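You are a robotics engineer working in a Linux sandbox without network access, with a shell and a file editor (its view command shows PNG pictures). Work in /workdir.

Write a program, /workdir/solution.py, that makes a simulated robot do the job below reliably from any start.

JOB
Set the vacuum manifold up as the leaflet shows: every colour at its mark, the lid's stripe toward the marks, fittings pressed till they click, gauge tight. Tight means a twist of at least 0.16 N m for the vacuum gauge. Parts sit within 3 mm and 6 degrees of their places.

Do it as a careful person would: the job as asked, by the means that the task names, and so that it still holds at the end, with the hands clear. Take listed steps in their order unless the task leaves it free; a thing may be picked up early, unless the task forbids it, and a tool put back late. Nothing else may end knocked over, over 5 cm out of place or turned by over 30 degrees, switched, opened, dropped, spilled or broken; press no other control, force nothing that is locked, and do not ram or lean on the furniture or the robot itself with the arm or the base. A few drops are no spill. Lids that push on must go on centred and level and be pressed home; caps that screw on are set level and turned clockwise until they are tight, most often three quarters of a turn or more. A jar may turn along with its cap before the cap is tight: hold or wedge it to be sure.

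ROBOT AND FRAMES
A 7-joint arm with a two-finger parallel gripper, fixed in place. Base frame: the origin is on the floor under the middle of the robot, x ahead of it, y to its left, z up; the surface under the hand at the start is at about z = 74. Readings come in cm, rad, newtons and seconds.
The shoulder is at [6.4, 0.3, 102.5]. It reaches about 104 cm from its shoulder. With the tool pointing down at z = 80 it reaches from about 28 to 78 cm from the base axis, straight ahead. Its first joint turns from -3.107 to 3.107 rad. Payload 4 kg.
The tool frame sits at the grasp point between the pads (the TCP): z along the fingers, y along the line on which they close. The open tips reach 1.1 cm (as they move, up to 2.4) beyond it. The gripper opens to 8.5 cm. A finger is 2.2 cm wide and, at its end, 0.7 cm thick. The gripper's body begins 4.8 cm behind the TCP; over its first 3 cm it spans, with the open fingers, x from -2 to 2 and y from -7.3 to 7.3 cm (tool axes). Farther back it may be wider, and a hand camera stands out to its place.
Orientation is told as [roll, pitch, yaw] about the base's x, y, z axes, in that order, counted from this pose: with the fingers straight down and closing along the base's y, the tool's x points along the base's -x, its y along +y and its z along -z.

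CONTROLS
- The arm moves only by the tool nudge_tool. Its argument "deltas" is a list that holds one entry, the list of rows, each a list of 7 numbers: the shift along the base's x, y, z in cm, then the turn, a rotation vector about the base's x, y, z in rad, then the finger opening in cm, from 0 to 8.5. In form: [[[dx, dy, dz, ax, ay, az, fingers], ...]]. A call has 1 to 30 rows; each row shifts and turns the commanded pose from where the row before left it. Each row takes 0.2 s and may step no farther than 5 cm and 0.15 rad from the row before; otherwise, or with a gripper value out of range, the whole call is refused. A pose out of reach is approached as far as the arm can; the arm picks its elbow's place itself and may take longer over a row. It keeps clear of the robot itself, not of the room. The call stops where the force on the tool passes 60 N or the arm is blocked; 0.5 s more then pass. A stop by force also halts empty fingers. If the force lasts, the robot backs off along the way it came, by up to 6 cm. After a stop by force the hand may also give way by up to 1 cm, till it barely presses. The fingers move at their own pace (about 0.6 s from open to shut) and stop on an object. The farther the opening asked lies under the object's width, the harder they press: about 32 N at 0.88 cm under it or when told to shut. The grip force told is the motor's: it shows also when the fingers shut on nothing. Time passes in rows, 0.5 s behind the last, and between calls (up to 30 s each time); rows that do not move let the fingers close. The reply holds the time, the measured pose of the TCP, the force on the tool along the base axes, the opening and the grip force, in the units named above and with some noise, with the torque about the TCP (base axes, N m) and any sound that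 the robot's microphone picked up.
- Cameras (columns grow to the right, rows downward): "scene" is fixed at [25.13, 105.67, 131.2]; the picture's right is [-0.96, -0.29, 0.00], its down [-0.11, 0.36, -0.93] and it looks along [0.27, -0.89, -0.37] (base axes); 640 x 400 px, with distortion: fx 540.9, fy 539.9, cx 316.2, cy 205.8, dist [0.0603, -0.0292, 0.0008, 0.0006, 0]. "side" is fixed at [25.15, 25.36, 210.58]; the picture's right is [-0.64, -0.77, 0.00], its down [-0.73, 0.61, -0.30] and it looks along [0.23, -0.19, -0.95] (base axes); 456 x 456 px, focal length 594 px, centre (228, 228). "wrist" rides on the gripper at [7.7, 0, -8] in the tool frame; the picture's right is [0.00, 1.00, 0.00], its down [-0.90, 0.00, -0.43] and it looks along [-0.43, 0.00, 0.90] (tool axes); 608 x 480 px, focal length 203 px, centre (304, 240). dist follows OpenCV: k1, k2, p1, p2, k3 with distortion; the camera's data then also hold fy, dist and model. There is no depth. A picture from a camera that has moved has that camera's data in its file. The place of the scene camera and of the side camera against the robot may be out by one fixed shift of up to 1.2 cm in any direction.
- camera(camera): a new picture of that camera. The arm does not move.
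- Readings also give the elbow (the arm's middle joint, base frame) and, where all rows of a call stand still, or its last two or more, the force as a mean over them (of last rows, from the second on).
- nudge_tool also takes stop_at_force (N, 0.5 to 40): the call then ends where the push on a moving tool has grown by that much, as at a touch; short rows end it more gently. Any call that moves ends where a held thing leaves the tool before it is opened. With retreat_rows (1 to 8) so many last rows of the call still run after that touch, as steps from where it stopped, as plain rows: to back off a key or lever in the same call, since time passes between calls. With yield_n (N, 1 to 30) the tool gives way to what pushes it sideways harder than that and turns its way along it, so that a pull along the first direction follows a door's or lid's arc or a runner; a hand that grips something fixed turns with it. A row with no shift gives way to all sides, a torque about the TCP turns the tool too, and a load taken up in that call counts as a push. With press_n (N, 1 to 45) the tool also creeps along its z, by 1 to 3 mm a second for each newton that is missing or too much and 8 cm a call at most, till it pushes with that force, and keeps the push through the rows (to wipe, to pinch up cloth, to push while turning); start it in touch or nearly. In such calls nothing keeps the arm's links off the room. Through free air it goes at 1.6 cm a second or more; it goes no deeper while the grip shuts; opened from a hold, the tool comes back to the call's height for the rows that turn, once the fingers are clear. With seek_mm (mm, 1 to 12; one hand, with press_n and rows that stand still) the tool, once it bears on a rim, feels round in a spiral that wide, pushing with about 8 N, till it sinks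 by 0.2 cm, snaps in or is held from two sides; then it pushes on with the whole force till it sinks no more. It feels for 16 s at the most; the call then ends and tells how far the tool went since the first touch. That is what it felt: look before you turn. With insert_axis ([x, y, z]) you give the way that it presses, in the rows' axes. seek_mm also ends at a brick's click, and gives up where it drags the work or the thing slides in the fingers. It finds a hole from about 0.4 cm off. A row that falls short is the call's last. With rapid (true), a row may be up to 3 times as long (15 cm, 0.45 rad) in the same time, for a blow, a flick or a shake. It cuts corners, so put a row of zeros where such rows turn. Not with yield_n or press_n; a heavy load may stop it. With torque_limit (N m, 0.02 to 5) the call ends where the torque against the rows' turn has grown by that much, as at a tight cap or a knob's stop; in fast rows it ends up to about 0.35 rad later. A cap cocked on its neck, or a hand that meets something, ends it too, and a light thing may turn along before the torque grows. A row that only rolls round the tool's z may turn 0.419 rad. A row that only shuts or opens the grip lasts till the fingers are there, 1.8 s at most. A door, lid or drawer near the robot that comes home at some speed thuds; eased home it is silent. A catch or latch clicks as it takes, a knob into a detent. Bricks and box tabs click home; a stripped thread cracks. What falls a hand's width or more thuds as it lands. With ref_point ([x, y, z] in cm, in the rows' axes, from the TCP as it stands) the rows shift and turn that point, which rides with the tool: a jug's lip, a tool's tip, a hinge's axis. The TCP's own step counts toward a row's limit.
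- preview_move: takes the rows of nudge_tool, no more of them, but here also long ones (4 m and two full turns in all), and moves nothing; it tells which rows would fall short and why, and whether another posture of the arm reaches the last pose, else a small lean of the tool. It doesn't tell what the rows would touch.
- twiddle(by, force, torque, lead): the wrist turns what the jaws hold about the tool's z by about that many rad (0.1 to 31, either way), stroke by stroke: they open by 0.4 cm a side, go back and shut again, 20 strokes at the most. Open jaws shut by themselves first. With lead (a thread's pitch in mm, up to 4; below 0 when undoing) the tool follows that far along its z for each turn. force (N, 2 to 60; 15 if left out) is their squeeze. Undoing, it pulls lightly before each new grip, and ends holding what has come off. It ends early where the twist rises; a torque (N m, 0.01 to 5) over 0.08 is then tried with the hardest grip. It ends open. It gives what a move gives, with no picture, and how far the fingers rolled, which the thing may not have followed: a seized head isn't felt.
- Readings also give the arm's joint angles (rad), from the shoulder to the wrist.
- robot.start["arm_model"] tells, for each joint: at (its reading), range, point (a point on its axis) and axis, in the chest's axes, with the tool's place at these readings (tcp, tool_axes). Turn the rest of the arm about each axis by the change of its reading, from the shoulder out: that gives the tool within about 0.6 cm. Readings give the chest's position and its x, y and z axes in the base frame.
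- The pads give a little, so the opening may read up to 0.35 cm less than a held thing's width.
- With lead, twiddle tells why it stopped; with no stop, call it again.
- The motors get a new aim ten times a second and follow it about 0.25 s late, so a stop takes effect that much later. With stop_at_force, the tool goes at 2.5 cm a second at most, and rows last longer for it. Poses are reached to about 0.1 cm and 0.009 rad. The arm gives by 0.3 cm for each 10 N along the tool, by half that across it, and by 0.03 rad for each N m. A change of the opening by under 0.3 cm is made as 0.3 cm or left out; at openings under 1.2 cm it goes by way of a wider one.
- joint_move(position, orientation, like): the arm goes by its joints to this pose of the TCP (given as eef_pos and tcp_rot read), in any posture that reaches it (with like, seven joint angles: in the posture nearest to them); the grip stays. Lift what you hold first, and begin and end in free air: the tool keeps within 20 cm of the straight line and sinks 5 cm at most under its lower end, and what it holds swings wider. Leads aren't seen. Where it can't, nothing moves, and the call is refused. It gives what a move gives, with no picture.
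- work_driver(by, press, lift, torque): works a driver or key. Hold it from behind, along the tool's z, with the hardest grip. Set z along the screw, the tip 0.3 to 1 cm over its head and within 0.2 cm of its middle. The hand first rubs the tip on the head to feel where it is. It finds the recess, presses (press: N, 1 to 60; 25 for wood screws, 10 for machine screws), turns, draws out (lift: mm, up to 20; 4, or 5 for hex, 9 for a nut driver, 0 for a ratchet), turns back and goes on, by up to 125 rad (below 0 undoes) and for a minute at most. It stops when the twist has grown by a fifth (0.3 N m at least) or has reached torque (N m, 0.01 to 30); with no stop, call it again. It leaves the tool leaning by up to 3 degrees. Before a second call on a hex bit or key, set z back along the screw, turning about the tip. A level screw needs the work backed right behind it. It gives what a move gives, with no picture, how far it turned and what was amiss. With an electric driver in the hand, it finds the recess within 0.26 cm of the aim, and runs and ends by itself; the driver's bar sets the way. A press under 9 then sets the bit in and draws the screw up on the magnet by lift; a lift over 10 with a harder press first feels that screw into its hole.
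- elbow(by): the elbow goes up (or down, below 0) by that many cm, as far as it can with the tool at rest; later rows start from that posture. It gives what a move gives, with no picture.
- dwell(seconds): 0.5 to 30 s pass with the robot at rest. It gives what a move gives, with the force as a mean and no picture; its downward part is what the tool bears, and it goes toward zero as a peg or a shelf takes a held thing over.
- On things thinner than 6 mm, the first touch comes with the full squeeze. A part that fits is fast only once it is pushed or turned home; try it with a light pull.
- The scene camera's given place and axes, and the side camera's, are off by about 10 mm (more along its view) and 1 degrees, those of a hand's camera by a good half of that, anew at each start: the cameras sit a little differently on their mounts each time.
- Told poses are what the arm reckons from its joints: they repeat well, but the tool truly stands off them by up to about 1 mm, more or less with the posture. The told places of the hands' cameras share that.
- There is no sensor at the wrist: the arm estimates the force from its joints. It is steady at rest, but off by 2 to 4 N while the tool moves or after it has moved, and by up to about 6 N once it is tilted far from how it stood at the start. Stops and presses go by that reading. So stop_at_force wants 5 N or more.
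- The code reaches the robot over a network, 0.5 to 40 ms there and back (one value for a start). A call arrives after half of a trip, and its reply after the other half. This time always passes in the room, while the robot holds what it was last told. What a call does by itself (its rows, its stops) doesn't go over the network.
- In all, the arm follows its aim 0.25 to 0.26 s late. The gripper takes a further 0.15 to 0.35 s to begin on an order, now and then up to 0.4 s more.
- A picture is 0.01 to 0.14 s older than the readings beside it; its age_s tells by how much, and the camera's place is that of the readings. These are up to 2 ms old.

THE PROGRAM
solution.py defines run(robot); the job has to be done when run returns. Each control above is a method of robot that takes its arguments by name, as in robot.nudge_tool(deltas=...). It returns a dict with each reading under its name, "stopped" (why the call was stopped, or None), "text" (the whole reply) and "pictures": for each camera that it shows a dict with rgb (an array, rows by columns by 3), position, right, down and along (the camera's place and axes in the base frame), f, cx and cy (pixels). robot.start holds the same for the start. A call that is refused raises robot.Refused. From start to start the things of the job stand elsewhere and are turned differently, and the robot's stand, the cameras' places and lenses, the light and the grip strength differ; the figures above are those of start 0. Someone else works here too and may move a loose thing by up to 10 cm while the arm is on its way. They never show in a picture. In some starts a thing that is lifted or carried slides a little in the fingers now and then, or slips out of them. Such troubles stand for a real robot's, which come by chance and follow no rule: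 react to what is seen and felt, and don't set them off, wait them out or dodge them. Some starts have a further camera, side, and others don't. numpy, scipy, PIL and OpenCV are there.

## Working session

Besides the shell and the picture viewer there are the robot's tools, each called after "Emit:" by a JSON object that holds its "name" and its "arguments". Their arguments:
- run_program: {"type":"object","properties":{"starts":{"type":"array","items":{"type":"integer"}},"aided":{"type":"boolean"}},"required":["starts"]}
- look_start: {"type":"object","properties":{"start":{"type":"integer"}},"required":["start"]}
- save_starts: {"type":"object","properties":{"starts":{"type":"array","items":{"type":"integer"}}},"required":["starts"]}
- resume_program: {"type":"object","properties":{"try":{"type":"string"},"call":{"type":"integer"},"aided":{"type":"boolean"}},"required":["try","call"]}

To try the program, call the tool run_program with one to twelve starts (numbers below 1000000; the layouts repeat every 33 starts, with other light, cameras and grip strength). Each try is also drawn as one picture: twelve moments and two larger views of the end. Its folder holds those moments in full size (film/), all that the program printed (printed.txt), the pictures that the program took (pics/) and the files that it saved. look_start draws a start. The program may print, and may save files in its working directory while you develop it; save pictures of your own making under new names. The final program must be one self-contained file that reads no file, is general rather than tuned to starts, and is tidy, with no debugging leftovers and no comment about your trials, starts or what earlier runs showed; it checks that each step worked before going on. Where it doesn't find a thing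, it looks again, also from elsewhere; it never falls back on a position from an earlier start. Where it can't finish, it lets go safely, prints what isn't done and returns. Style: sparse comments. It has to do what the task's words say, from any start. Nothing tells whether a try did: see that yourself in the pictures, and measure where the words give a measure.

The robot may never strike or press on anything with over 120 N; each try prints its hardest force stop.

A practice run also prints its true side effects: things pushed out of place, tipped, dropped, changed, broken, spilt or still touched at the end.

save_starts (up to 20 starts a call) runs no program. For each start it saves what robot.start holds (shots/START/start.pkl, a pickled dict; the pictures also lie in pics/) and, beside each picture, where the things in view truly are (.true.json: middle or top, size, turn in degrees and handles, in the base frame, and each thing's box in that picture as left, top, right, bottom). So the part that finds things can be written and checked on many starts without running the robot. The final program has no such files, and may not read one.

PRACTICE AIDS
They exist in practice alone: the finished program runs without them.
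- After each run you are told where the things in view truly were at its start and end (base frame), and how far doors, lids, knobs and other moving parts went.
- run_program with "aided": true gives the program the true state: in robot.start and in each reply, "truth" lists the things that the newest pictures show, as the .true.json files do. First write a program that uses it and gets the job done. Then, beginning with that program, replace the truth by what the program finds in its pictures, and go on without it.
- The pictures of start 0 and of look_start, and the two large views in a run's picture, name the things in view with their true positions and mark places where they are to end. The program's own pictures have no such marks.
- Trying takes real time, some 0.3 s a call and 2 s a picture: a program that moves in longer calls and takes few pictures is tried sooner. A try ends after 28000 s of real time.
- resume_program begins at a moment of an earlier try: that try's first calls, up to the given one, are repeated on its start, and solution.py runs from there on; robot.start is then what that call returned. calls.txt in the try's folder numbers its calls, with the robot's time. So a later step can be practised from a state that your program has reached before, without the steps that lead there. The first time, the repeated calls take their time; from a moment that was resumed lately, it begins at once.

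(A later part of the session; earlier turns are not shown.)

View /workdir/runs/050_start240/film.png

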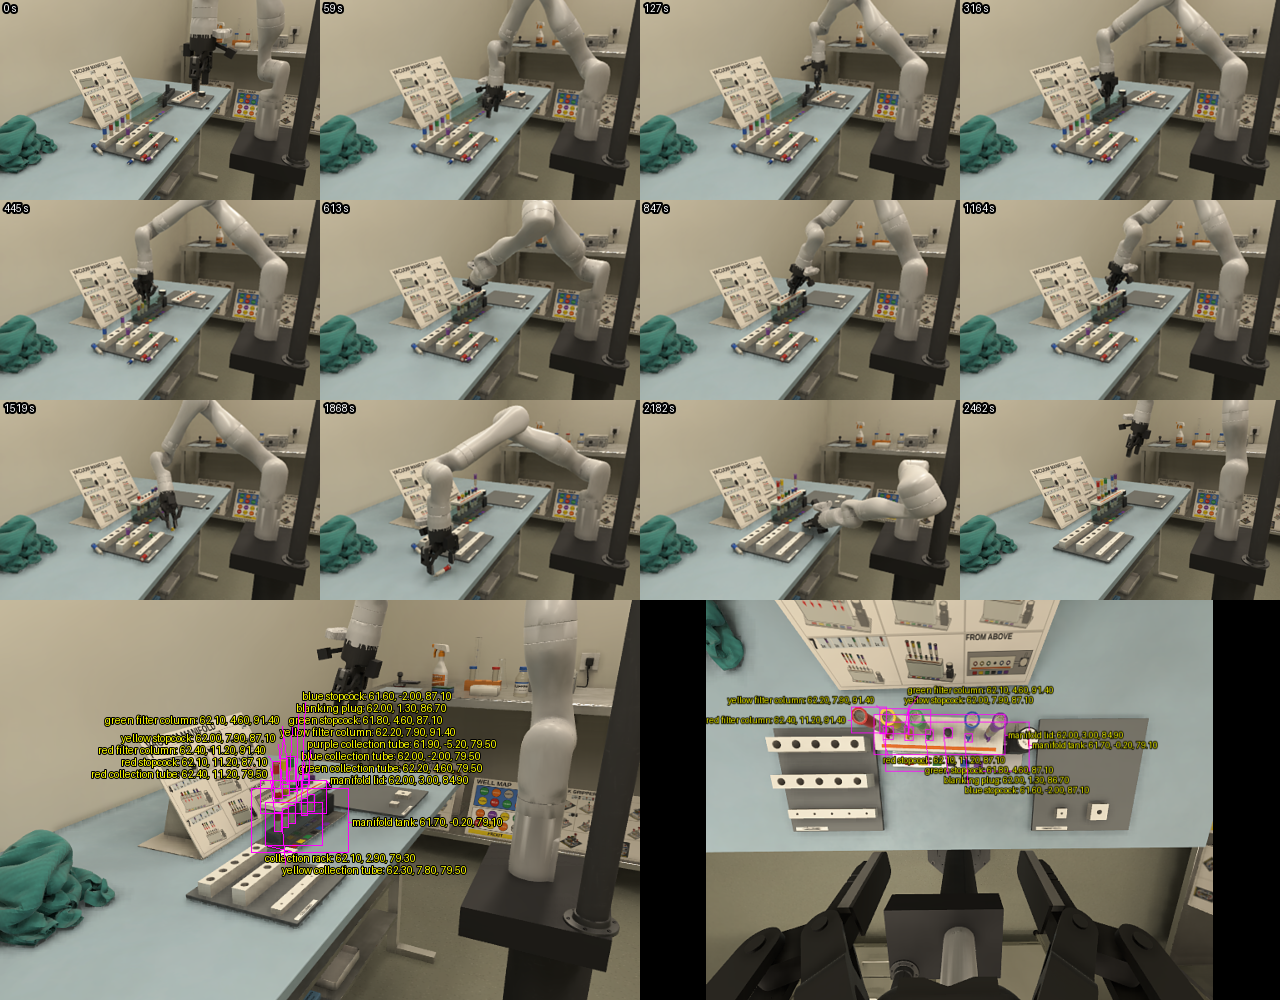

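```bash
cd /workdir; sed -n 1,200p /tmp/final.py; grep -n 'DBG' src/*.py | head -40
```

```text
"""Sets up the vacuum manifold: gauge, rack, tubes, lid, stopcocks and plug, filter columns."""
import re
from collections import Counter
from contextlib import suppress
from copy import copy
from functools import lru_cache, reduce
from itertools import combinations, islice, product

import cv2
import numpy as np
from scipy.optimize import least_squares
from scipy.spatial import ConvexHull
from scipy.spatial.transform import Rotation

PI = np.pi
X, Y, Z = np.eye(3)
DOWN = np.diag([-1.0, 1.0, -1.0])
deg = np.radians


def unit(v):
    v = np.asarray(v, float)
    return v / np.linalg.norm(v)


def turn(w):
    return cv2.Rodrigues(np.asarray(w, float))[0]


def rotvec(R):
    return Rotation.from_matrix(R).as_rotvec()


def wrap(a):
    return (a + PI) % (2 * PI) - PI


def heading(v):
    return np.arctan2(v[1], v[0])


def level(angle):
    return np.array([np.cos(angle), np.sin(angle), 0.0])


def between(a, b):
    return np.arccos(np.clip(unit(a) @ unit(b), -1, 1))


def align(a, b):
    """The shortest rotation that takes direction a to direction b."""
    c = np.cross(a, b)
    n = np.linalg.norm(c)
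    return turn(c / n * between(a, b)) if n > 1e-9 else np.eye(3)


class Pose:
    def __init__(self, p=(0, 0, 0), R=np.eye(3)):
        self.p, self.R = np.array(p, float), np.array(R, float)

    def __call__(self, points):
        return np.asarray(points, float) @ self.R.T + self.p

    def __mul__(self, other):
        return Pose(self(other.p), self.R @ other.R)

    def __add__(self, shift):
        return Pose(self.p + shift, self.R)

    def inv(self):
        return Pose(-self.p @ self.R, self.R.T)

    def moved(self, twist):
        """Shifted by twist[:3] and turned about its origin by twist[3:], both in the outer axes."""
        return Pose(self.p + twist[:3], turn(twist[3:]) @ self.R)

    def twist_to(self, other):
        return np.r_[other.p - self.p, rotvec(other.R @ self.R.T)]

    @property
    def yaw(self):
        return heading(self.R[:, 0])


def flat(p, yaw=0.0):
    return Pose(p, turn(Z * yaw))


# ---------------------------------------------------------------- the hand (tool frame, cm)

TABLE = 74.0
GIVE = 0.2  # floors count as this much lower, so that a finger may come nearer to them than to other things


def ring(radius, z, x=0.0, y=0.0, n=20):
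    a = np.arange(n) * 2 * PI / n
    radius *= 1 + (PI / n) ** 2 / 3
    return np.c_[x + radius * np.cos(a), y + radius * np.sin(a), np.full(n, z)]


def corners(lo, hi):
    return np.unique([[x, y, z] for x in (lo[0], hi[0]) for y in (lo[1], hi[1]) for z in (lo[2], hi[2])], axis=0)


def lattice(*axes):
    return np.stack(np.meshgrid(*axes, indexing="ij"), -1)


def finger_tip(opening):
    return np.sqrt(5.749 ** 2 - (opening / 2 - 0.57) ** 2) - 3.3


def finger_solids(opening):
    """Convex pieces that cover the fingers and the palm."""
    w, tip = opening / 2, finger_tip(opening)
    half = [corners((-1.1, w, tip - 3.75), (1.1, w + 0.7, tip)),
            corners((-0.75, w + 0.7, tip - 3.75), (0.75, w + 1.33, tip - 0.55)),
            np.r_[corners((-1.4, w + 0.2, tip - 4.9), (1.4, w + 1.6, tip - 3.6)), corners((-1.4, w + 2.0, tip - 5.7), (1.4, w + 3.1, tip - 4.5))],
            np.r_[corners((-1.95, w + 0.1, tip - 5.0), (1.95, w + 1.4, tip - 3.85)), corners((-1.95, 0.7, -8.3), (1.95, 1.9, -7.2))],
            np.r_[corners((-1.2, w + 1.9, tip - 5.7), (1.2, w + 3.2, tip - 4.5)), corners((-1.2, 3.0, -9.0), (1.2, w / 2 + 5.2, -7.0))]]
    palm = np.r_[corners((-1.9, -1.9, -4.8), (1.9, 1.9, -4.8)), corners((-3.2, -4.0, -9), (3.2, 4.0, -7.8))]
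    return half + [solid * (1, -1, 1) for solid in half] + [palm]


WRIST_SOLIDS = [np.r_[ring(4.0, -8.5, n=12), ring(4.6, -15, n=12), ring(4.6, -35, n=12)],
                corners((6.0, -2.2, -11.5), (10.2, 2.2, -7.0)), corners((3, -1.5, -13), (9, 1.5, -10)),
                corners((3, -4.8, -17.5), (8.3, 4.8, -13.7)), corners((-5.7, -2, -14.2), (-3, 2, -10.8))]


def skin(solid, spacing):
    """Points spread over the surface of a convex solid."""
    points = []
    for a, b, c in solid[ConvexHull(solid).simplices]:
        n = int(max(np.linalg.norm(b - a), np.linalg.norm(c - a), np.linalg.norm(c - b)) / spacing * 2) + 1
        i, j = np.nonzero(np.add.outer(np.arange(n + 1), np.arange(n + 1)) <= n)
        points.append(a + np.outer(i / n, b - a) + np.outer(j / n, c - a))
    points = np.concatenate([solid] + points)
    return np.r_[solid, points[np.unique(np.round(points / spacing), axis=0, return_index=True)[1]]]


@lru_cache(None)
def hand_points(opening):
    """Points on the finger ends, and points on the rest of the hand."""
    solids = finger_solids(opening)
    ends = [solids[k] for k in (0, 1, 5, 6)]
    rest = [solids[k] for k in (2, 3, 4, 7, 8, 9, 10)] + WRIST_SOLIDS
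    return np.concatenate([skin(s, 0.4) for s in ends]), np.concatenate([skin(s, 1.0 if s[:, 2].min() > -12 else 1.8) for s in rest])


class Box:
    def __init__(self, pose, lo, hi):
        self.pose, self.half = pose * Pose(np.add(lo, hi) / 2), np.abs(np.subtract(hi, lo)) / 2
        reach = np.abs(self.pose.R) @ self.half
        self.lo, self.hi = self.pose.p - reach, self.pose.p + reach

    def outside(self, local):
        return np.abs(local) - self.half

    def distance(self, points):
        d = self.outside((points - self.pose.p) @ self.pose.R)
        return np.sqrt(np.maximum(d, 0) ** 2 @ np.ones(d.shape[-1])) + np.minimum(reduce(np.maximum, d.T).T, 0)

    def hides(self, points, eye):
        o = (eye - self.pose.p) @ self.pose.R
        d = (points - eye) @ self.pose.R + 1e-9
        a, b = (-self.half - o) / d, (self.half - o) / d
        near, far = reduce(np.maximum, np.minimum(a, b).T).T, reduce(np.minimum, np.maximum(a, b).T).T
        return (near < far) & (near < 0.985) & (far > 0)


class Rod(Box):
    def __init__(self, pose, z0, z1, radius):
        super().__init__(pose, (-radius, -radius, z0), (radius, radius, z1))

    def outside(self, local):
        return np.stack([np.hypot(local[..., 0], local[..., 1]), np.abs(local[..., 2])], -1) - self.half[1:]


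class Obstacles:
    def __init__(self, solids, floor=TABLE - GIVE):
        self.solids, self.floor = solids, floor
        self.lo, self.hi = (np.reshape([getattr(s, end) for s in solids], (-1, 3)) for end in ("lo", "hi"))

    def gap(self, points, cap=1.5):
        """How far the points keep from the table and the solids, up to the cap."""
        gap = min(cap, points[:, 2].min() - self.floor)
        for k in np.nonzero(((self.lo < points.max(0) + cap) & (self.hi > points.min(0) - cap)).all(1))[0]:
            near = points[points[:, 2] < self.hi[k, 2] + cap]
            near = near[((near > self.lo[k] - cap) & (near < self.hi[k] + cap)).all(1)]
            if len(near):
                gap = min(gap, self.solids[k].distance(near).min())
        return gap

    def hand_gap(self, pose, opening, cap=1.5):
        ends, rest = hand_points(round(opening, 1))
        return min(self.gap(pose(ends), cap), self.gap(pose(rest), cap + 0.25) - 0.25)


# ---------------------------------------------------------------- pictures and model fitting

src/c_vision.py:24:        self.last = np.r_[axes[-1] @ shifts, np.median(twists[:, 3:], 0)]  #DBG
src/e_arm.py:91:        log("  HEARD", reply["heard"]) if "heard" in reply else 0  #DBG
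src/f_find.py:56:        errors = np.array([np.abs(miss).mean() for miss in misses(x)])  #DBG
src/f_find.py:60:    log('calibrated', len(seen), agreed, tank.p, "%.2f" % np.degrees(tank.yaw), lens.mount.p, np.degrees(x[3:6]), errors, np.linalg.norm(x[11:].reshape(-1, 3), axis=1))  #DBG
src/f_find.py:192:        result.like = likeness(thing, result.pose.p[None], result.pose.R[None, :, 2], views, blockers, 0.05)[0]  #DBG
src/f_find.py:483:            print("FITS", kind, [[(np.round(f.pose(t.pivot)).astype(int).tolist(), "%.2f %.2f %.2f" % (f.edges, f.like, merit(f))) for f in row if merit(f) > 0.3] for t, row in zip(wanted, fits)]) if "VERBOSE" in globals() else 0  #DBG
src/g_job.py:227:                log("  refit", other.name, "%.2f %d" % (result.score, result.count), result.pose(other.pivot) - other.centre)  #DBG
src/g_job.py:238:        log("  searched", [t.name for t in wanted], "missing", [t.name for t in missing]) if wanted else 0  #DBG
src/g_job.py:274:        log("  tank %.2f" % merit(result), pose and pose.p - scene.tank.pose.p)  #DBG
src/g_job.py:344:                        log("  grip", "cost %.2f" % grip.cost, "open %.2f" % opening, "lean %.0f" % np.degrees(between(tool.R[:, 2], -Z)), grip.pose.p, "axis", grip.pose.R[2], "tried", len(seen))  #DBG
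src/g_job.py:357:        log("  last look %.2f %d aside %.2f, all %.2f" % (alone.edges, alone.count, aside, result.score), result.pose(thing.pivot) - thing.centre)  #DBG
src/g_job.py:371:        log("  at grip", arm.pose.p - tool.p, arm.force, arm.stopped)  #DBG
src/g_job.py:385:        log("  shut %.2f of %.2f" % (arm.opening, grip.width), arm.reply["gripper_force"], arm.force, arm.stopped)  #DBG
src/g_job.py:424:        log("  hold firm %.2f %d" % (firm.score, firm.count), firm.x, "slid %.2f" % slid.score, slid.x)  #DBG
src/h_steps.py:18:            log("  sight", thing.name, "%.2f %d" % (result.score, result.count), result.x[[0, 1, 2, 5]] * (1, 1, 1, 57.3) if result.count else 0)  #DBG
src/h_steps.py:48:            log("  hover error", error)  #DBG
src/h_steps.py:59:    def where(self, seat):  #DBG
src/h_steps.py:60:        now = self.arm.pose * self.hold  #DBG
src/h_steps.py:61:        return "%s tilt %s F %s" % ((now.p - seat.pose.p) @ seat.pose.R, (now.R[:2, 2] * 57.3).round(1), self.arm.force)  #DBG
src/h_steps.py:69:        log("  push", force, options, {k: v for k, v in arm.reply.items() if k not in KNOWN})  #DBG
src/h_steps.py:78:        log("  tap", self.where(seat), bool(arm.stopped))  #DBG
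src/h_steps.py:96:        log("  lowered", self.where(seat), bool(arm.stopped))  #DBG
src/h_steps.py:99:            log("  sought", self.where(seat))  #DBG
src/h_steps.py:106:            log("  down", self.where(seat), bool(arm.stopped))  #DBG
src/h_steps.py:115:            log("  over", self.where(seat))  #DBG
src/h_steps.py:233:            log("  twiddle", arm.pose.p, arm.stopped, arm.reply["fingers rolled"])  #DBG
src/h_steps.py:244:                log("  pressed", force, self.where(seat))  #DBG
src/h_steps.py:246:        log("  eased", self.where(seat))  #DBG
src/h_steps.py:263:        log("  wing %.1f (was %.1f) score %.2f 0" % (np.degrees(result.pose.yaw), np.degrees(thing.pose.yaw), result.score), result.pose.p - arm.pose.p)  #DBG
src/h_steps.py:275:        log("  held wing %.1f (was %.1f) score %.2f" % (np.degrees(result.pose.yaw), np.degrees(now.yaw), result.score), result.pose.p - now.p)  #DBG
src/h_steps.py:304:            log("  turn %.1f" % np.degrees(error), "rel %.1f" % np.degrees(wrap(thing.pose.yaw - arm.pose.yaw)))  #DBG
src/h_steps.py:313:            log("  turned wing %.1f score %.2f" % (np.degrees(self.wing_error(seen.pose)), seen.score))  #DBG
src/h_steps.py:353:        log("  sunk %.2f" % merit(best), best.pose.p, best.x[:3])  #DBG
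src/h_steps.py:375:        log("  at", thing.pose.p, thing.pose.R[:, 2], "yaw %.1f" % np.degrees(thing.pose.yaw), "seat", seat.pose.p)  #DBG
src/h_steps.py:451:                log("  shove", [t.name for t in after], start.p, end.p - start.p)  #DBG
src/h_steps.py:458:                log("  shoved", arm.pose.p - end.p, arm.force, arm.stopped)  #DBG
src/h_steps.py:469:        log("  hindered by", [t.name for t in queue])  #DBG
src/h_steps.py:508:                log(thing.name, "trouble %.1f" % trouble[thing])  #DBG
src/h_steps.py:510:                mark(self, thing.name + " True") if thing.done else 0  #DBG
src/h_steps.py:512:                log("  SETBACK", setback if isinstance(setback, Setback) else traceback.format_exc())  #DBG
```

```bash
cd /workdir; sed -n 1598,2060p /tmp/final.py
```

```text
# ---------------------------------------------------------------- the job

HOME = Pose((50, 0, 103), aimed(0, 0.25, 0))
TRIES = 6
MARGIN = 0.18  # that the fingers keep from other things
PRESSES = (15, 24, 30, 36, 44)
FORK = 0.6  # the fingers' opening for pushing


class Setback(Exception):
    """A step went wrong and has to be begun again."""


class Hand:
    """Looking, taking and carrying."""

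    def __init__(self, robot):
        self.robot, self.arm, self.lens, self.scene = robot, Arm(robot), Lens(), Scene()
        self.held, self.hold, self.grip, self.width, self.lifted, self.slid = None, None, None, 0.0, 0.0, None
        self.troubles = (Setback, robot.Refused, ValueError)
        self.rounds, self.doubted, self.idle, self.failed, self.margin = 0, np.zeros(3), np.zeros(3), [], MARGIN

    def look(self):
        view = View(self.robot.camera(camera="wrist")["pictures"]["wrist"], self.arm.opening, self.lens)
        view.tool = self.lens.tool_pose(view.tool, self.arm.pose)
        return view

    def clearance(self, *openings, thing=None, hold=None):
        """A function that tells how far the hand, and a thing held in it, keep from everything else."""
        obstacles = Obstacles(self.scene.solids(thing) + self.scene.unseen())
        load = hold(thing.hull()) if hold else None
        return lambda pose: min([obstacles.hand_gap(pose, o) for o in openings] + ([obstacles.gap(pose(load))] if hold else []))

    def move(self, *poses, **options):
        if not self.arm.move(*poses, **options):
            raise Setback(self.arm.stopped)

    def travel(self, way, **options):
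        """Moves through free air."""
        self.move(*way, **options)
        if np.linalg.norm(self.arm.force) > 16:
            raise Setback("the hand has met something")

    def set_fingers(self, opening):
        """Opens or closes the empty fingers, after rising till they have room for it."""
        arm = self.arm
        if abs(opening - arm.opening) > 0.15:
            gap = self.clearance(*np.linspace(arm.opening, opening, 4))
            self.rise(arm.aim.p[2] + next((h for h in range(12) if gap(arm.aim + h * Z) > 0.7), 12))
            arm.stay(1, grip=opening)

    def go(self, goal, easy=False):
        """Moves to a pose by a clear way, if there is one."""
        gap = self.clearance(self.arm.opening, thing=self.held, hold=self.hold)
        if reachable(goal) and gap(goal) > 0.9:
            for way, q in plans(self.arm.q, self.arm.aim, goal, gap):
                if not easy or abs(q[4]) < 1.5 and abs(q[2]) < 0.9:
                    self.travel(way)
                    return True
        return False

    def rise(self, height=100.0):
        for shift in (Z * (height - self.arm.aim.p[2]), Z * 0.6 * (height - self.arm.aim.p[2]) - 5 * X, 4 * Z, Z):
            if self.arm.aim.p[2] < height and track(self.arm.q, [self.arm.aim + shift]) is not None:
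                self.move(self.arm.aim + shift)

    def climb(self, height):
        """Works the hand upward, with small shifts and turns that keep the joints off their limits."""
        gap, q, way = self.clearance(self.arm.opening), self.arm.q, [self.arm.aim]
        while way[-1].p[2] < height:
            steps = [way[-1].moved(np.r_[2.5 * Z + 2.5 * shift, 0.15 * spin]) for shift in (0 * X, X, -X, Y, -Y) for spin in (0 * X, X, -X, Y, -Y, Z, -Z)]
            least = min(gap(way[-1]) - 0.05, 1.0)
            ends = [(end, pose) for pose in steps for end in [track(q, [pose])] if end is not None and gap(pose) > least]
            if not ends:
                break
            q, pose = max(ends, key=lambda e: min(room(e[0]), 0.6) + 0.3 * gap(e[1]) - 0.02 * np.linalg.norm(e[1].p - HOME.p))
            way.append(pose)
        self.move(*way)

    def rest(self):
        """Takes up the posture from which the table is reached best."""
        self.rise()
        high = HOME + 4 * Z
        if not (self.go(Pose(high.p, self.arm.aim.R)) or self.go(high)):
            self.climb(high.p[2])
        q = postures(high, np.zeros(1))[0]
        if not self.arm.jump(high, q[np.abs(q[:, 4]).argmin()]):
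            raise Setback("no way to the rest pose")
        self.arm.stay(2, grip=OPEN)

    def lookouts(self, points, eyes, costs):
        """Clear tool poses that show the points from one of the camera places `eyes`, the cheapest first."""
        outward = heading(points.mean(0) - SHOULDER)
        turns = np.array([self.arm.aim.R] + [aimed(outward + deg(spin), deg(lean), outward) for lean in (0, 15, 30, 45) for spin in range(-150, 151, 30)])
        rays = np.einsum("rji,epj->erpi", turns @ self.lens.mount.R, points[None] - eyes[:, None])
        u, v = np.moveaxis(rays[..., :2] / np.maximum(rays[..., 2:], 0.1), -1, 0)
        hidden = (np.abs(u) > 1.3) | (v < -1.05) | (v > 0.12)
        for solid in self.held.opaque(self.hold) if self.held else ():
            hidden |= solid.hides(self.lens.mount(rays), self.lens.mount.p)
        places = eyes[:, None] - turns @ self.lens.mount.p
        reach = np.linalg.norm(places - HAND * turns[:, :, 2] - SHOULDER, axis=2)
        cost = np.add.outer(costs, [0.25 * np.linalg.norm(rotvec(R @ self.arm.aim.R.T)) + 0.4 * (1 + R[2, 2]) for R in turns])
        cost += 4 * hidden.mean(2) + 0.3 * np.hypot(u.mean(2), v.mean(2) + 0.35) + 99 * (np.abs(reach - 49) > 22)
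        gap = self.clearance(self.width, thing=self.held, hold=self.hold) if self.held else self.clearance(OPEN, 5.0, 1.0)
        poses = (Pose(places[e, r], turns[r]) for e, r in zip(*np.unravel_index(np.argsort(cost, None)[:400], cost.shape)) if cost[e, r] < 90)
        return (pose for pose in poses if gap(pose) > 1.0)

    def peer(self, points, eyes, costs):
        """Takes a picture of the points from the cheapest camera place that can be reached, or else from farther off."""
        if not self.held:
            self.set_fingers(OPEN)
        middle = points.mean(0)
        for stretch in (1, 1.1, 1.5):
            if any(self.go(pose, easy=not self.held) for pose in islice(self.lookouts(points, middle + (eyes - middle) * stretch, costs), 12)):
                return self.look()
            if not self.held:
                self.rest()
        raise Setback("no place to look from")

    def look_at(self, thing, others=()):
        """A close picture of a thing, from another side than the other views."""
        points = thing.pose(thing.hull())
        points = points[::len(points) // 24 + 1]
        standing = bool(thing.keys) and thing.upright
        winged = thing in self.scene.stopcocks and thing.seat.holds(thing, thing.pose)
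        distance, tilt = (9.5, 22) if winged else (12.5, 32 if standing else 18) if thing.keys else (19, 22)
        blockers = [b for b in self.scene.blockers(thing) if b.distance(thing.centre) < 14]
        eyes, costs = [], []
        for slope, azimuth in product((10, 20, 30, 42), range(0, 360, 30)):
            ray = level(deg(azimuth)) * np.sin(deg(slope)) + Z * np.cos(deg(slope))
            hidden = np.any([b.hides(points, thing.centre + ray * distance) for b in blockers] + [np.zeros(len(points))], 0).mean()
            apart = min([np.linalg.norm(np.cross(ray, unit(v.eye.p - thing.centre))) for v in others], default=1)
            behind = winged * (1 - np.cos(deg(azimuth) - thing.pose.yaw))
            for stretch in (1, 1.25, 1.6):
                eyes.append(thing.centre + ray * distance * stretch)
                costs.append(3 * hidden + abs(slope - tilt) / 40 + 1.5 * (stretch - 1) + 4 * max(0, 0.6 - apart) + behind)
        return self.peer(points, np.array(eyes), np.array(costs))

    def look_down(self, point, height, size):
        """A picture of a square of the table, from about above it."""
        shifts = lattice([-8, -4, 0], [-3, 0, 3], [0, 3, 7]).reshape(-1, 3)
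        return self.peer(point + corners((-size, -size, 0), (size, size, 0)), point + height * Z + shifts, np.linalg.norm(shifts, axis=1) / 6)

    def area(self, centre=None, size=0):
        if centre is not None:
            return centre[0] - size, centre[0] + size, centre[1] - size, centre[1] + size
        x, y, _ = self.scene.tank.pose.p
        return x - 32, x + 30, y - 62, y + 62

    def scan(self):
        """Pictures of the whole working area; each round takes them from other places."""
        x, y, _ = self.scene.tank.pose.p + 5 * level(2.4 * self.rounds) * (self.rounds > 0)
        self.rounds += 1
        return [self.look_down(np.array((x + dx, y + dy, TABLE)), 29, 12) for dx, dy in ((-6, 40), (-4, 19), (-12, 0), (-4, -22), (0, -44))]

    def scan_tray(self):
        tray = self.scene.parts_tray.pose
        side = 1 if self.rounds % 2 else -1
        spots = [(-4, 6 * side), (4, -6 * side), (4, 6 * side), (12, 7 * side), (12, -5 * side)] + [(20, 6), (20, -6), (9, 14), (9, -14)] * (self.rounds > 1)
        return [self.look_down(tray((x, y, 1)), 19.5, 7) for x, y in spots] if tray else []

    def look_closer(self, poses):
        """A picture of the tank from the first of the poses that can be reached, in a list."""
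        if not any(self.go(drawn_in(pose)) for pose in poses):
            return []
        view = self.look()
        seen = find_tank([view])
        if seen and np.linalg.norm(seen.p - self.scene.tank.pose.p) > 3.5:
            raise Setback("the tank has been moved")
        return [view]

    def learn_lens(self, views, strict):
        self.scene.tank.pose, agreed = calibrate(self.lens, self.scene.tank.pose, views)
        if strict and not agreed:
            raise Setback("the views of the tank disagree")

    def survey(self, strict):
        """Finds the tank, learns how the camera sits, and looks for all things."""
        scene, near = self.scene, self.look_first()
        marks = scene.tank.pose((0, MARK_Y, MARK_Z))
        self.find_table(near)
        for spin, lean, toward, back in ((110, 5, 0, (7, 0, 14.5)), (60, 30, 90, (4, 0, 16.5)), (-60, 30, -90, (4, 0, 16.5)), (-120, 10, 0, (7, 0, 14.5))):
            R = aimed(deg(spin), deg(lean), deg(toward))
            near += self.look_closer(Pose(marks - R @ back + rise * Z, R) for rise in (0, 3, 6))
        self.learn_lens(near, strict)
        views = near + self.scan()
        self.find_table(views)
        scene.search([t for t in scene.things[2:] if not t.keys or t in scene.tubes], views, self.area())
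        R = aimed(0, deg(5), 0)
        views += self.look_closer(Pose(marks - R @ (8, 0, height), R) for height in range(5, 14))
        self.learn_lens(views, strict)
        scene.search([t for t in scene.things[2:] if not t.keys and not t.pose], views, self.area(), keen=0.08)
        views += self.scan_tray()
        scene.search(scene.things[2:], views, self.area(), keen=0.08)

    def find_table(self, views):
        """Finds the table top, and the leaflet that stands behind the tank."""
        scene = self.scene
        x, y, _ = scene.tank.pose.p
        scene.ground = Ground(views)
        scene.search([scene.leaflet], views, (x + 7, x + 25, y - 30, y + 30))

    def look_first(self):
        """Pictures from the rest pose or beside it, till they show the tank."""
        View(self.robot.start["pictures"]["wrist"], self.arm.opening, self.lens)
        self.rest()
        views = []
        for shift in ((0, 0, 0), (4, -14, -2), (4, 14, -2), (-6, 0, 3)):
            if self.go(HOME + shift):
                views.append(self.look())
                self.scene.tank.pose = find_tank(views)
                if self.scene.tank.pose:
                    return views
        raise Setback("the tank is not to be seen")

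    def confirm(self, thing, views):
        """Fits a thing and its neighbours to new views; looks round it for those that are not where they were."""
        scene, centre = self.scene, thing.centre
        lost = []
        for other in sorted((t for t in scene.things[2:] if t.pose and (t is thing or not t.done)), key=lambda t: bool(t.keys)):
            if other is thing or other.keys and np.linalg.norm(other.centre - centre) < 8 or not other.keys and other.solids(other.pose)[0].distance(centre) < 6:
                result = scene.refit(other, views, (8, 5, 3, 2, 1.5))
                if other is thing and merit(result) < thing.least + 0.15:
                    result = max(result, scene.refit(thing, views, (16, 12, 8, 5, 3, 2, 1.5)), key=merit)
                if other is thing and not thing.keys:
                    result = along_row(thing, result, views, scene.blockers(thing))
                placed = other is thing and result.count > 40 and (
                    result.edges > 0.33 and thing.seat.holds(thing, result.pose) or thing.keys and result.edges > 0.45 and scene.slotted(thing, result.pose))
                if placed or merit(result) > other.least + 0.08 and (other is thing or result.count > 120):
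                    scene.place(other, result.pose)
                elif other is thing or result.count > 200 and merit(result) < other.least - 0.1:
                    lost.append(other)
        unknown = [t for t in scene.things[2:] if t.keys and (not t.pose or t in lost or thing in lost and t.colour == thing.colour and not t.done
                                                              and np.linalg.norm(t.centre - centre) < 8)]
        wanted = [t for t in lost if not t.keys] + unknown
        missing = scene.search(wanted, views, self.area(centre, 12)) if wanted else []
        if thing in missing:
            thing.last, thing.pose = thing.pose, None
        return bool(thing.pose) and np.linalg.norm(thing.centre - centre) < 2

    def hunt(self, thing):
        """Looks for a missing thing round where it was, then on the whole table, then in the tray."""
        scene, views = self.scene, []
        if thing.last:
            spot = np.r_[thing.last(thing.pivot)[:2], max(TABLE, thing.last.p[2] - 3)]
            views = [self.look_down(spot + 7 * level(self.rounds + k * 2 * PI / 3), 20, 7) for k in range(3)]
            scene.search([t for t in scene.things[2:] if not t.pose], views, self.area(spot, 14), keen=0.1)
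        for scan in (self.scan, self.scan_tray)[:1 + bool(thing.keys)]:
            if not thing.pose:
                views += scan()
                self.follow_tank(views)
                scene.search([t for t in scene.things[2:] if not t.pose or not t.done], views, self.area(), keen=0.07 if scan == self.scan else 0.14)

    def find(self, thing):
        """Makes sure where a thing is now. Gives the close views that show it."""
        for _ in range(4):
            if not thing.pose:
                self.hunt(thing)
            if thing.pose:
                views = [self.look_at(thing)]
                views.append(self.look_at(thing, views))
                if self.confirm(thing, views):
                    self.scene.give_way(thing)
                    return views
        raise Setback("not found")

    def follow_tank(self, views):
        """Sees whether the tank has been moved, and if so takes its new place. Tells whether the views show it."""
        scene = self.scene
        result = fit_flat(MARKS, scene.tank.pose, views, reaches=(8, 5, 3, 2), blockers=scene.blockers(scene.tank, self.held) + self.load())
        pose = result.pose if merit(result) > 0.35 else find_tank(views)
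        if pose and np.abs(pose.twist_to(scene.tank.pose) * (1, 1, 1, 0, 0, 10)).max() > 0.4:
            scene.place(scene.tank, pose + (TABLE - pose.p[2]) * Z)
        return bool(pose)

    def load(self):
        return self.held.opaque(self.arm.pose * self.hold) if self.held else []

    def check_tank(self):
        """Looks at the marks, to be sure where the tank stands."""
        tank = self.scene.tank
        for height in (19, 27, 33):
            eyes = lattice([-6, 0, 6], [-8, -11, -14], [height, height + 3]).reshape(-1, 3)
            if self.follow_tank([self.peer(tank.pose([mark.centre for mark in MARKS]), tank.pose(eyes), np.abs(eyes[:, 1]) / 20)]):
                return
        raise Setback("the tank is not to be seen")

    def takes(self, thing, grips, without=()):
        """The grips that are clear and in reach, each with its opening, the best first."""
        obstacles, out = self.scene.obstacles(thing, *without), []
        for grip in grips:
            tool = thing.pose * grip.pose
            if 26 < np.linalg.norm(wrist(tool)) < 72.0:
                options = []
                for slack in (0.35, 0.7, 1.1, 1.8):
                    opening = min(grip.width + slack, OPEN)
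                    gap = min(obstacles.hand_gap(tool, opening, 0.8), obstacles.hand_gap(tool, grip.width, 0.8) if slack < 0.4 else 1)
                    if gap < self.margin or min(obstacles.hand_gap(tool + h * Z, opening, 0.2) for h in (0.7, 1.5, 2.5, 3.5)) < self.margin:
                        break
                    options.append((grip.cost + 3 * max(0, 0.32 - gap) + 1.2 * max(0, 0.9 - slack) + 0.1 * abs(slack - 1.1), opening))
                if options:
                    out.append((*min(options), grip))
        return [(grip, opening) for _, opening, grip in sorted(out, key=lambda o: o[0])]

    def puts(self, thing, grip, width, target, least=0.1):
        """The tool poses that set a gripped thing at the target and can let go there, the best first."""
        obstacles, out = self.scene.obstacles(thing), []
        for pose in target.poses:
            tool = pose * grip
            q = [postures(end, np.zeros(1))[0] for end in (tool, tool + target.above * Z)]
            if len(q[0]) and len(q[1]) and tool.R[2, 2] < 0.05:
                gaps = [min(obstacles.hand_gap(tool + h * Z, width, 1.0), obstacles.hand_gap(tool + h * Z, width + 0.4, 1.0) + 0.15) for h in {0, target.spare}]
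                ease = min(room(q[0]).max(), room(q[1]).max(), 0.5)
                if min(max(gaps), ease) > least:
                    out.append((-5 * min(*gaps, 0.6) - 2 * ease + 0.3 * (1 - tool.R[:2, 2] @ unit(tool.p - SHOULDER)[:2]), tool))
        return [tool for _, tool in sorted(out, key=lambda o: o[0])]

    def lift_height(self, thing, tool, gap):
        return next((h for h in np.arange(3.0, 14) if gap(tool + h * Z) > 0.9), 14.0)

    def shunned(self, tool, more=()):
        """Whether a tool pose is much like one that has been tried in vain."""
        return any(np.linalg.norm(tool.p - other.p) < 0.6 and np.linalg.norm(rotvec(tool.R @ other.R.T)) < 0.1 for other in [*self.failed, *more])

    def choose(self, thing, grips, target, tries=24):
        """A grip, its opening and the way to it, such that the thing can then be carried to the target."""
        seen = []
        for grip, opening in self.takes(thing, grips):
            tool = thing.pose * grip.pose
            ends = not self.shunned(tool, seen) and reachable(tool) and self.puts(thing, grip.pose, grip.width, target)
            if not ends:
                continue
            seen.append(tool)
            if len(seen) > tries:
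                break
            laden = self.clearance(grip.width, thing=thing, hold=grip.pose.inv())
            lifted = tool + self.lift_height(thing, tool, laden) * Z
            for way, q in plans(self.arm.q, self.arm.aim, tool + 3.5 * Z, self.clearance(opening), [tool, lifted]):
                for end in ends[:8]:
                    if any(plans(q, lifted, end + target.above * Z, laden, [end])):
                        return grip, opening, way
        return None

    def reach(self, thing, views, grip, opening, way):
        """Sets the open fingers round a thing, after a last look at it."""
        arm, before = self.arm, thing.pose
        self.set_fingers(opening)
        self.travel(way)
        arm.stay(2)
        view = self.look()
        alone, result = (self.scene.refit(thing, v) for v in ([view], views + [view, view]))
        aside = np.linalg.norm(np.cross(alone.pose(thing.pivot) - thing.centre, unit(thing.centre - view.eye.p)))
        if alone.count < 30 or alone.edges > (0.22 if thing.keys else 0.6 * thing.least) and aside < 0.6:
            thing.pose = thing.plumb(result.pose) if before.R[2, 2] > 0.9999 and result.pose.R[2, 2] > 0.99 else result.pose
        elif np.linalg.norm(self.doubted - thing.centre) > 0.4:
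            self.doubted = thing.centre
            raise Setback("it has been moved")
        change = align(before.R[:, 2], thing.pose.R[:, 2]) if thing.keys else thing.pose.R @ before.R.T
        tool = Pose(thing.centre, change) * Pose(-before(thing.pivot)) * before * grip.pose
        tool += max(0, 0.25 - self.scene.obstacles(thing).hand_gap(tool, grip.width, 0.5)) * Z
        self.failed.append(before * grip.pose)
        self.move(arm.exact(tool + 3 * Z), step=1.2)
        if self.scene.obstacles().hand_gap(tool + 1.2 * Z, opening) > 0.3:
            self.move(arm.exact(tool + 1.2 * Z), step=1.2)
        arm.move(arm.exact(tool), step=0.3, stop_at_force=9)
        if arm.pose.p[2] > tool.p[2] + 0.25:
            raise Setback("the fingers met something")

    def take(self, thing, views, grip, opening, way):
        self.reach(thing, views, grip, opening, way)
        self.shut(thing, grip)
        self.lift()

    def shut(self, thing, grip):
        """Closes the fingers on a thing, which thereby lines up with the pads."""
        arm = self.arm
        arm.clicked = False
        arm.stay(1, grip=0)
        if arm.opening < 0.2 or abs(arm.opening - grip.width + 0.1) > 0.4 and not grip.rough:
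            raise Setback("the grip is not right")
        self.failed.pop()
        self.held, self.grip, self.width = thing, grip, arm.opening + 0.1 if grip.rough else grip.width
        self.hold = hold = arm.pose.inv() * thing.pose
        if grip.rough:
            return
        pinch = hold.inv()((0, 0, finger_tip(grip.width) - 0.7))
        if thing.keys:
            pinch, change = Z * pinch[2], align(hold.R[:, 2], hold.R[:, 2] * (1, 0, 1))
        else:
            k = np.abs(hold.R[1]).argmax()
            pinch[k], change = 0, align(hold.R[:, k], Y * np.sign(hold.R[1, k]))
        self.hold = Pose(hold(pinch) * (1, 0, 1), change) * Pose(-hold(pinch)) * hold

    def holding(self):
        return bool(self.held) and self.arm.opening > max(0.15, 0.15 if self.grip.rough else self.width - 0.5)

    def check_grip(self):
        if not self.holding():
            raise Setback("it has slipped out")

    def check_hold(self, view):
        """Refines where the held thing sits in the fingers; it may have slid."""
        self.check_grip()
        thing, own = self.held, copy(view)
        own.tool = Pose()
        pinch, hold = Z * (finger_tip(self.width) - 0.7), self.hold
        sight = unit((pinch - self.lens.mount.p) * (1, 0, 1))
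        axes = np.c_[np.cross(Y, sight), Y, sight]

        def place(x):
            return Pose(pinch + axes @ x[:3], turn(x[3:6])) * Pose(-pinch) * hold * flat((0, 0, 0), x[6])

        spin = thing.spin if thing.keys else 1e-4
        rock = 0.04 if self.grip.by_rim else 0.012
        firm = fit(thing.model, place, [0.08, 0.1, 0.03, rock, rock, 0.01, spin], [own], (5, 3, 2, 1.5), swell=0.6)
        slid = fit(thing.model, place, [0.4, 0.1, 0.12 if thing.keys else 0.25, rock + 0.01, 0.12, 0.02, spin], [own], (14, 9, 6, 4, 2.5, 1.5), swell=0.6)
        self.hold = (slid if slid.score > 1.15 * firm.score + 0.03 + 0.2 * abs(slid.x[2] * bool(thing.keys)) else firm).pose

    def lift(self):
        """Lifts the held thing clear, and sees that it still sits well in the fingers."""
        arm, before = self.arm, self.hold
        self.lifted = self.lift_height(self.held, arm.aim, self.clearance(self.width, thing=self.held, hold=self.hold))
        self.idle = arm.force
        self.move(arm.aim + 1 * Z, step=0.4, stop_at_force=9)
        self.move(arm.aim + (self.lifted - 1) * Z, step=2)
        if self.grip.rough:
            self.width = arm.opening + 0.1
            return self.check_grip()
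        self.check_hold(self.look())
        pinch = Z * (finger_tip(self.width) - 0.7)
        slide = np.linalg.norm(self.hold(before.inv()(pinch)) - pinch)
        if slide > max(0.3, self.grip.contact - 0.7) and self.slid is not self.held:
            self.slid = self.held
            raise Setback("it slides in the fingers")

    def carry(self, target):
        """Brings the held thing over the target."""
        arm, thing = self.arm, self.held
        gap = self.clearance(self.width, thing=thing, hold=self.hold)
        for end in self.puts(thing, self.hold.inv(), self.width, target, -0.2):
            for way, _ in plans(arm.q, arm.aim, end + target.above * Z, gap, [end]):
                self.travel(way, step=3, swing=0.12)
                return end
        self.failed.append(thing.pose * self.hold.inv())
        raise Setback("no way to carry it")

    def let_go(self):
        """Opens the fingers as far as there is room, and draws them back."""
        arm, thing = self.arm, self.held
        thing.pose, self.held, self.hold = arm.pose * self.hold, None, None
        others = self.scene.obstacles(thing)
        opening = max([self.width + 0.3] + [o for o in self.width + np.array([0.5, 0.7, 1.0, 1.4]) if o <= OPEN and others.hand_gap(arm.pose, o) > 0.3])
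        arm.stay(1, grip=opening)
        arm.stay(2)
        gap = self.clearance(opening)
        steps = [[arm.aim + d * h for h in np.arange(0.7, 12, 0.7)] for d in (Z, -arm.aim.R[:, 2], unit(Z - arm.aim.R[:, 2]))]
        steps = [s[:next((k for k in range(3, len(s)) if gap(s[k]) > 1.3), len(s)) + 1] for s in steps]
        way = max(steps, key=lambda s: min(gap(pose) for pose in s) - 9 * (track(arm.q, s[-1:]) is None))
        self.move(way[1], step=0.5)
        self.move(way[-1], step=1.5)
        arm.aim = arm.pose
```

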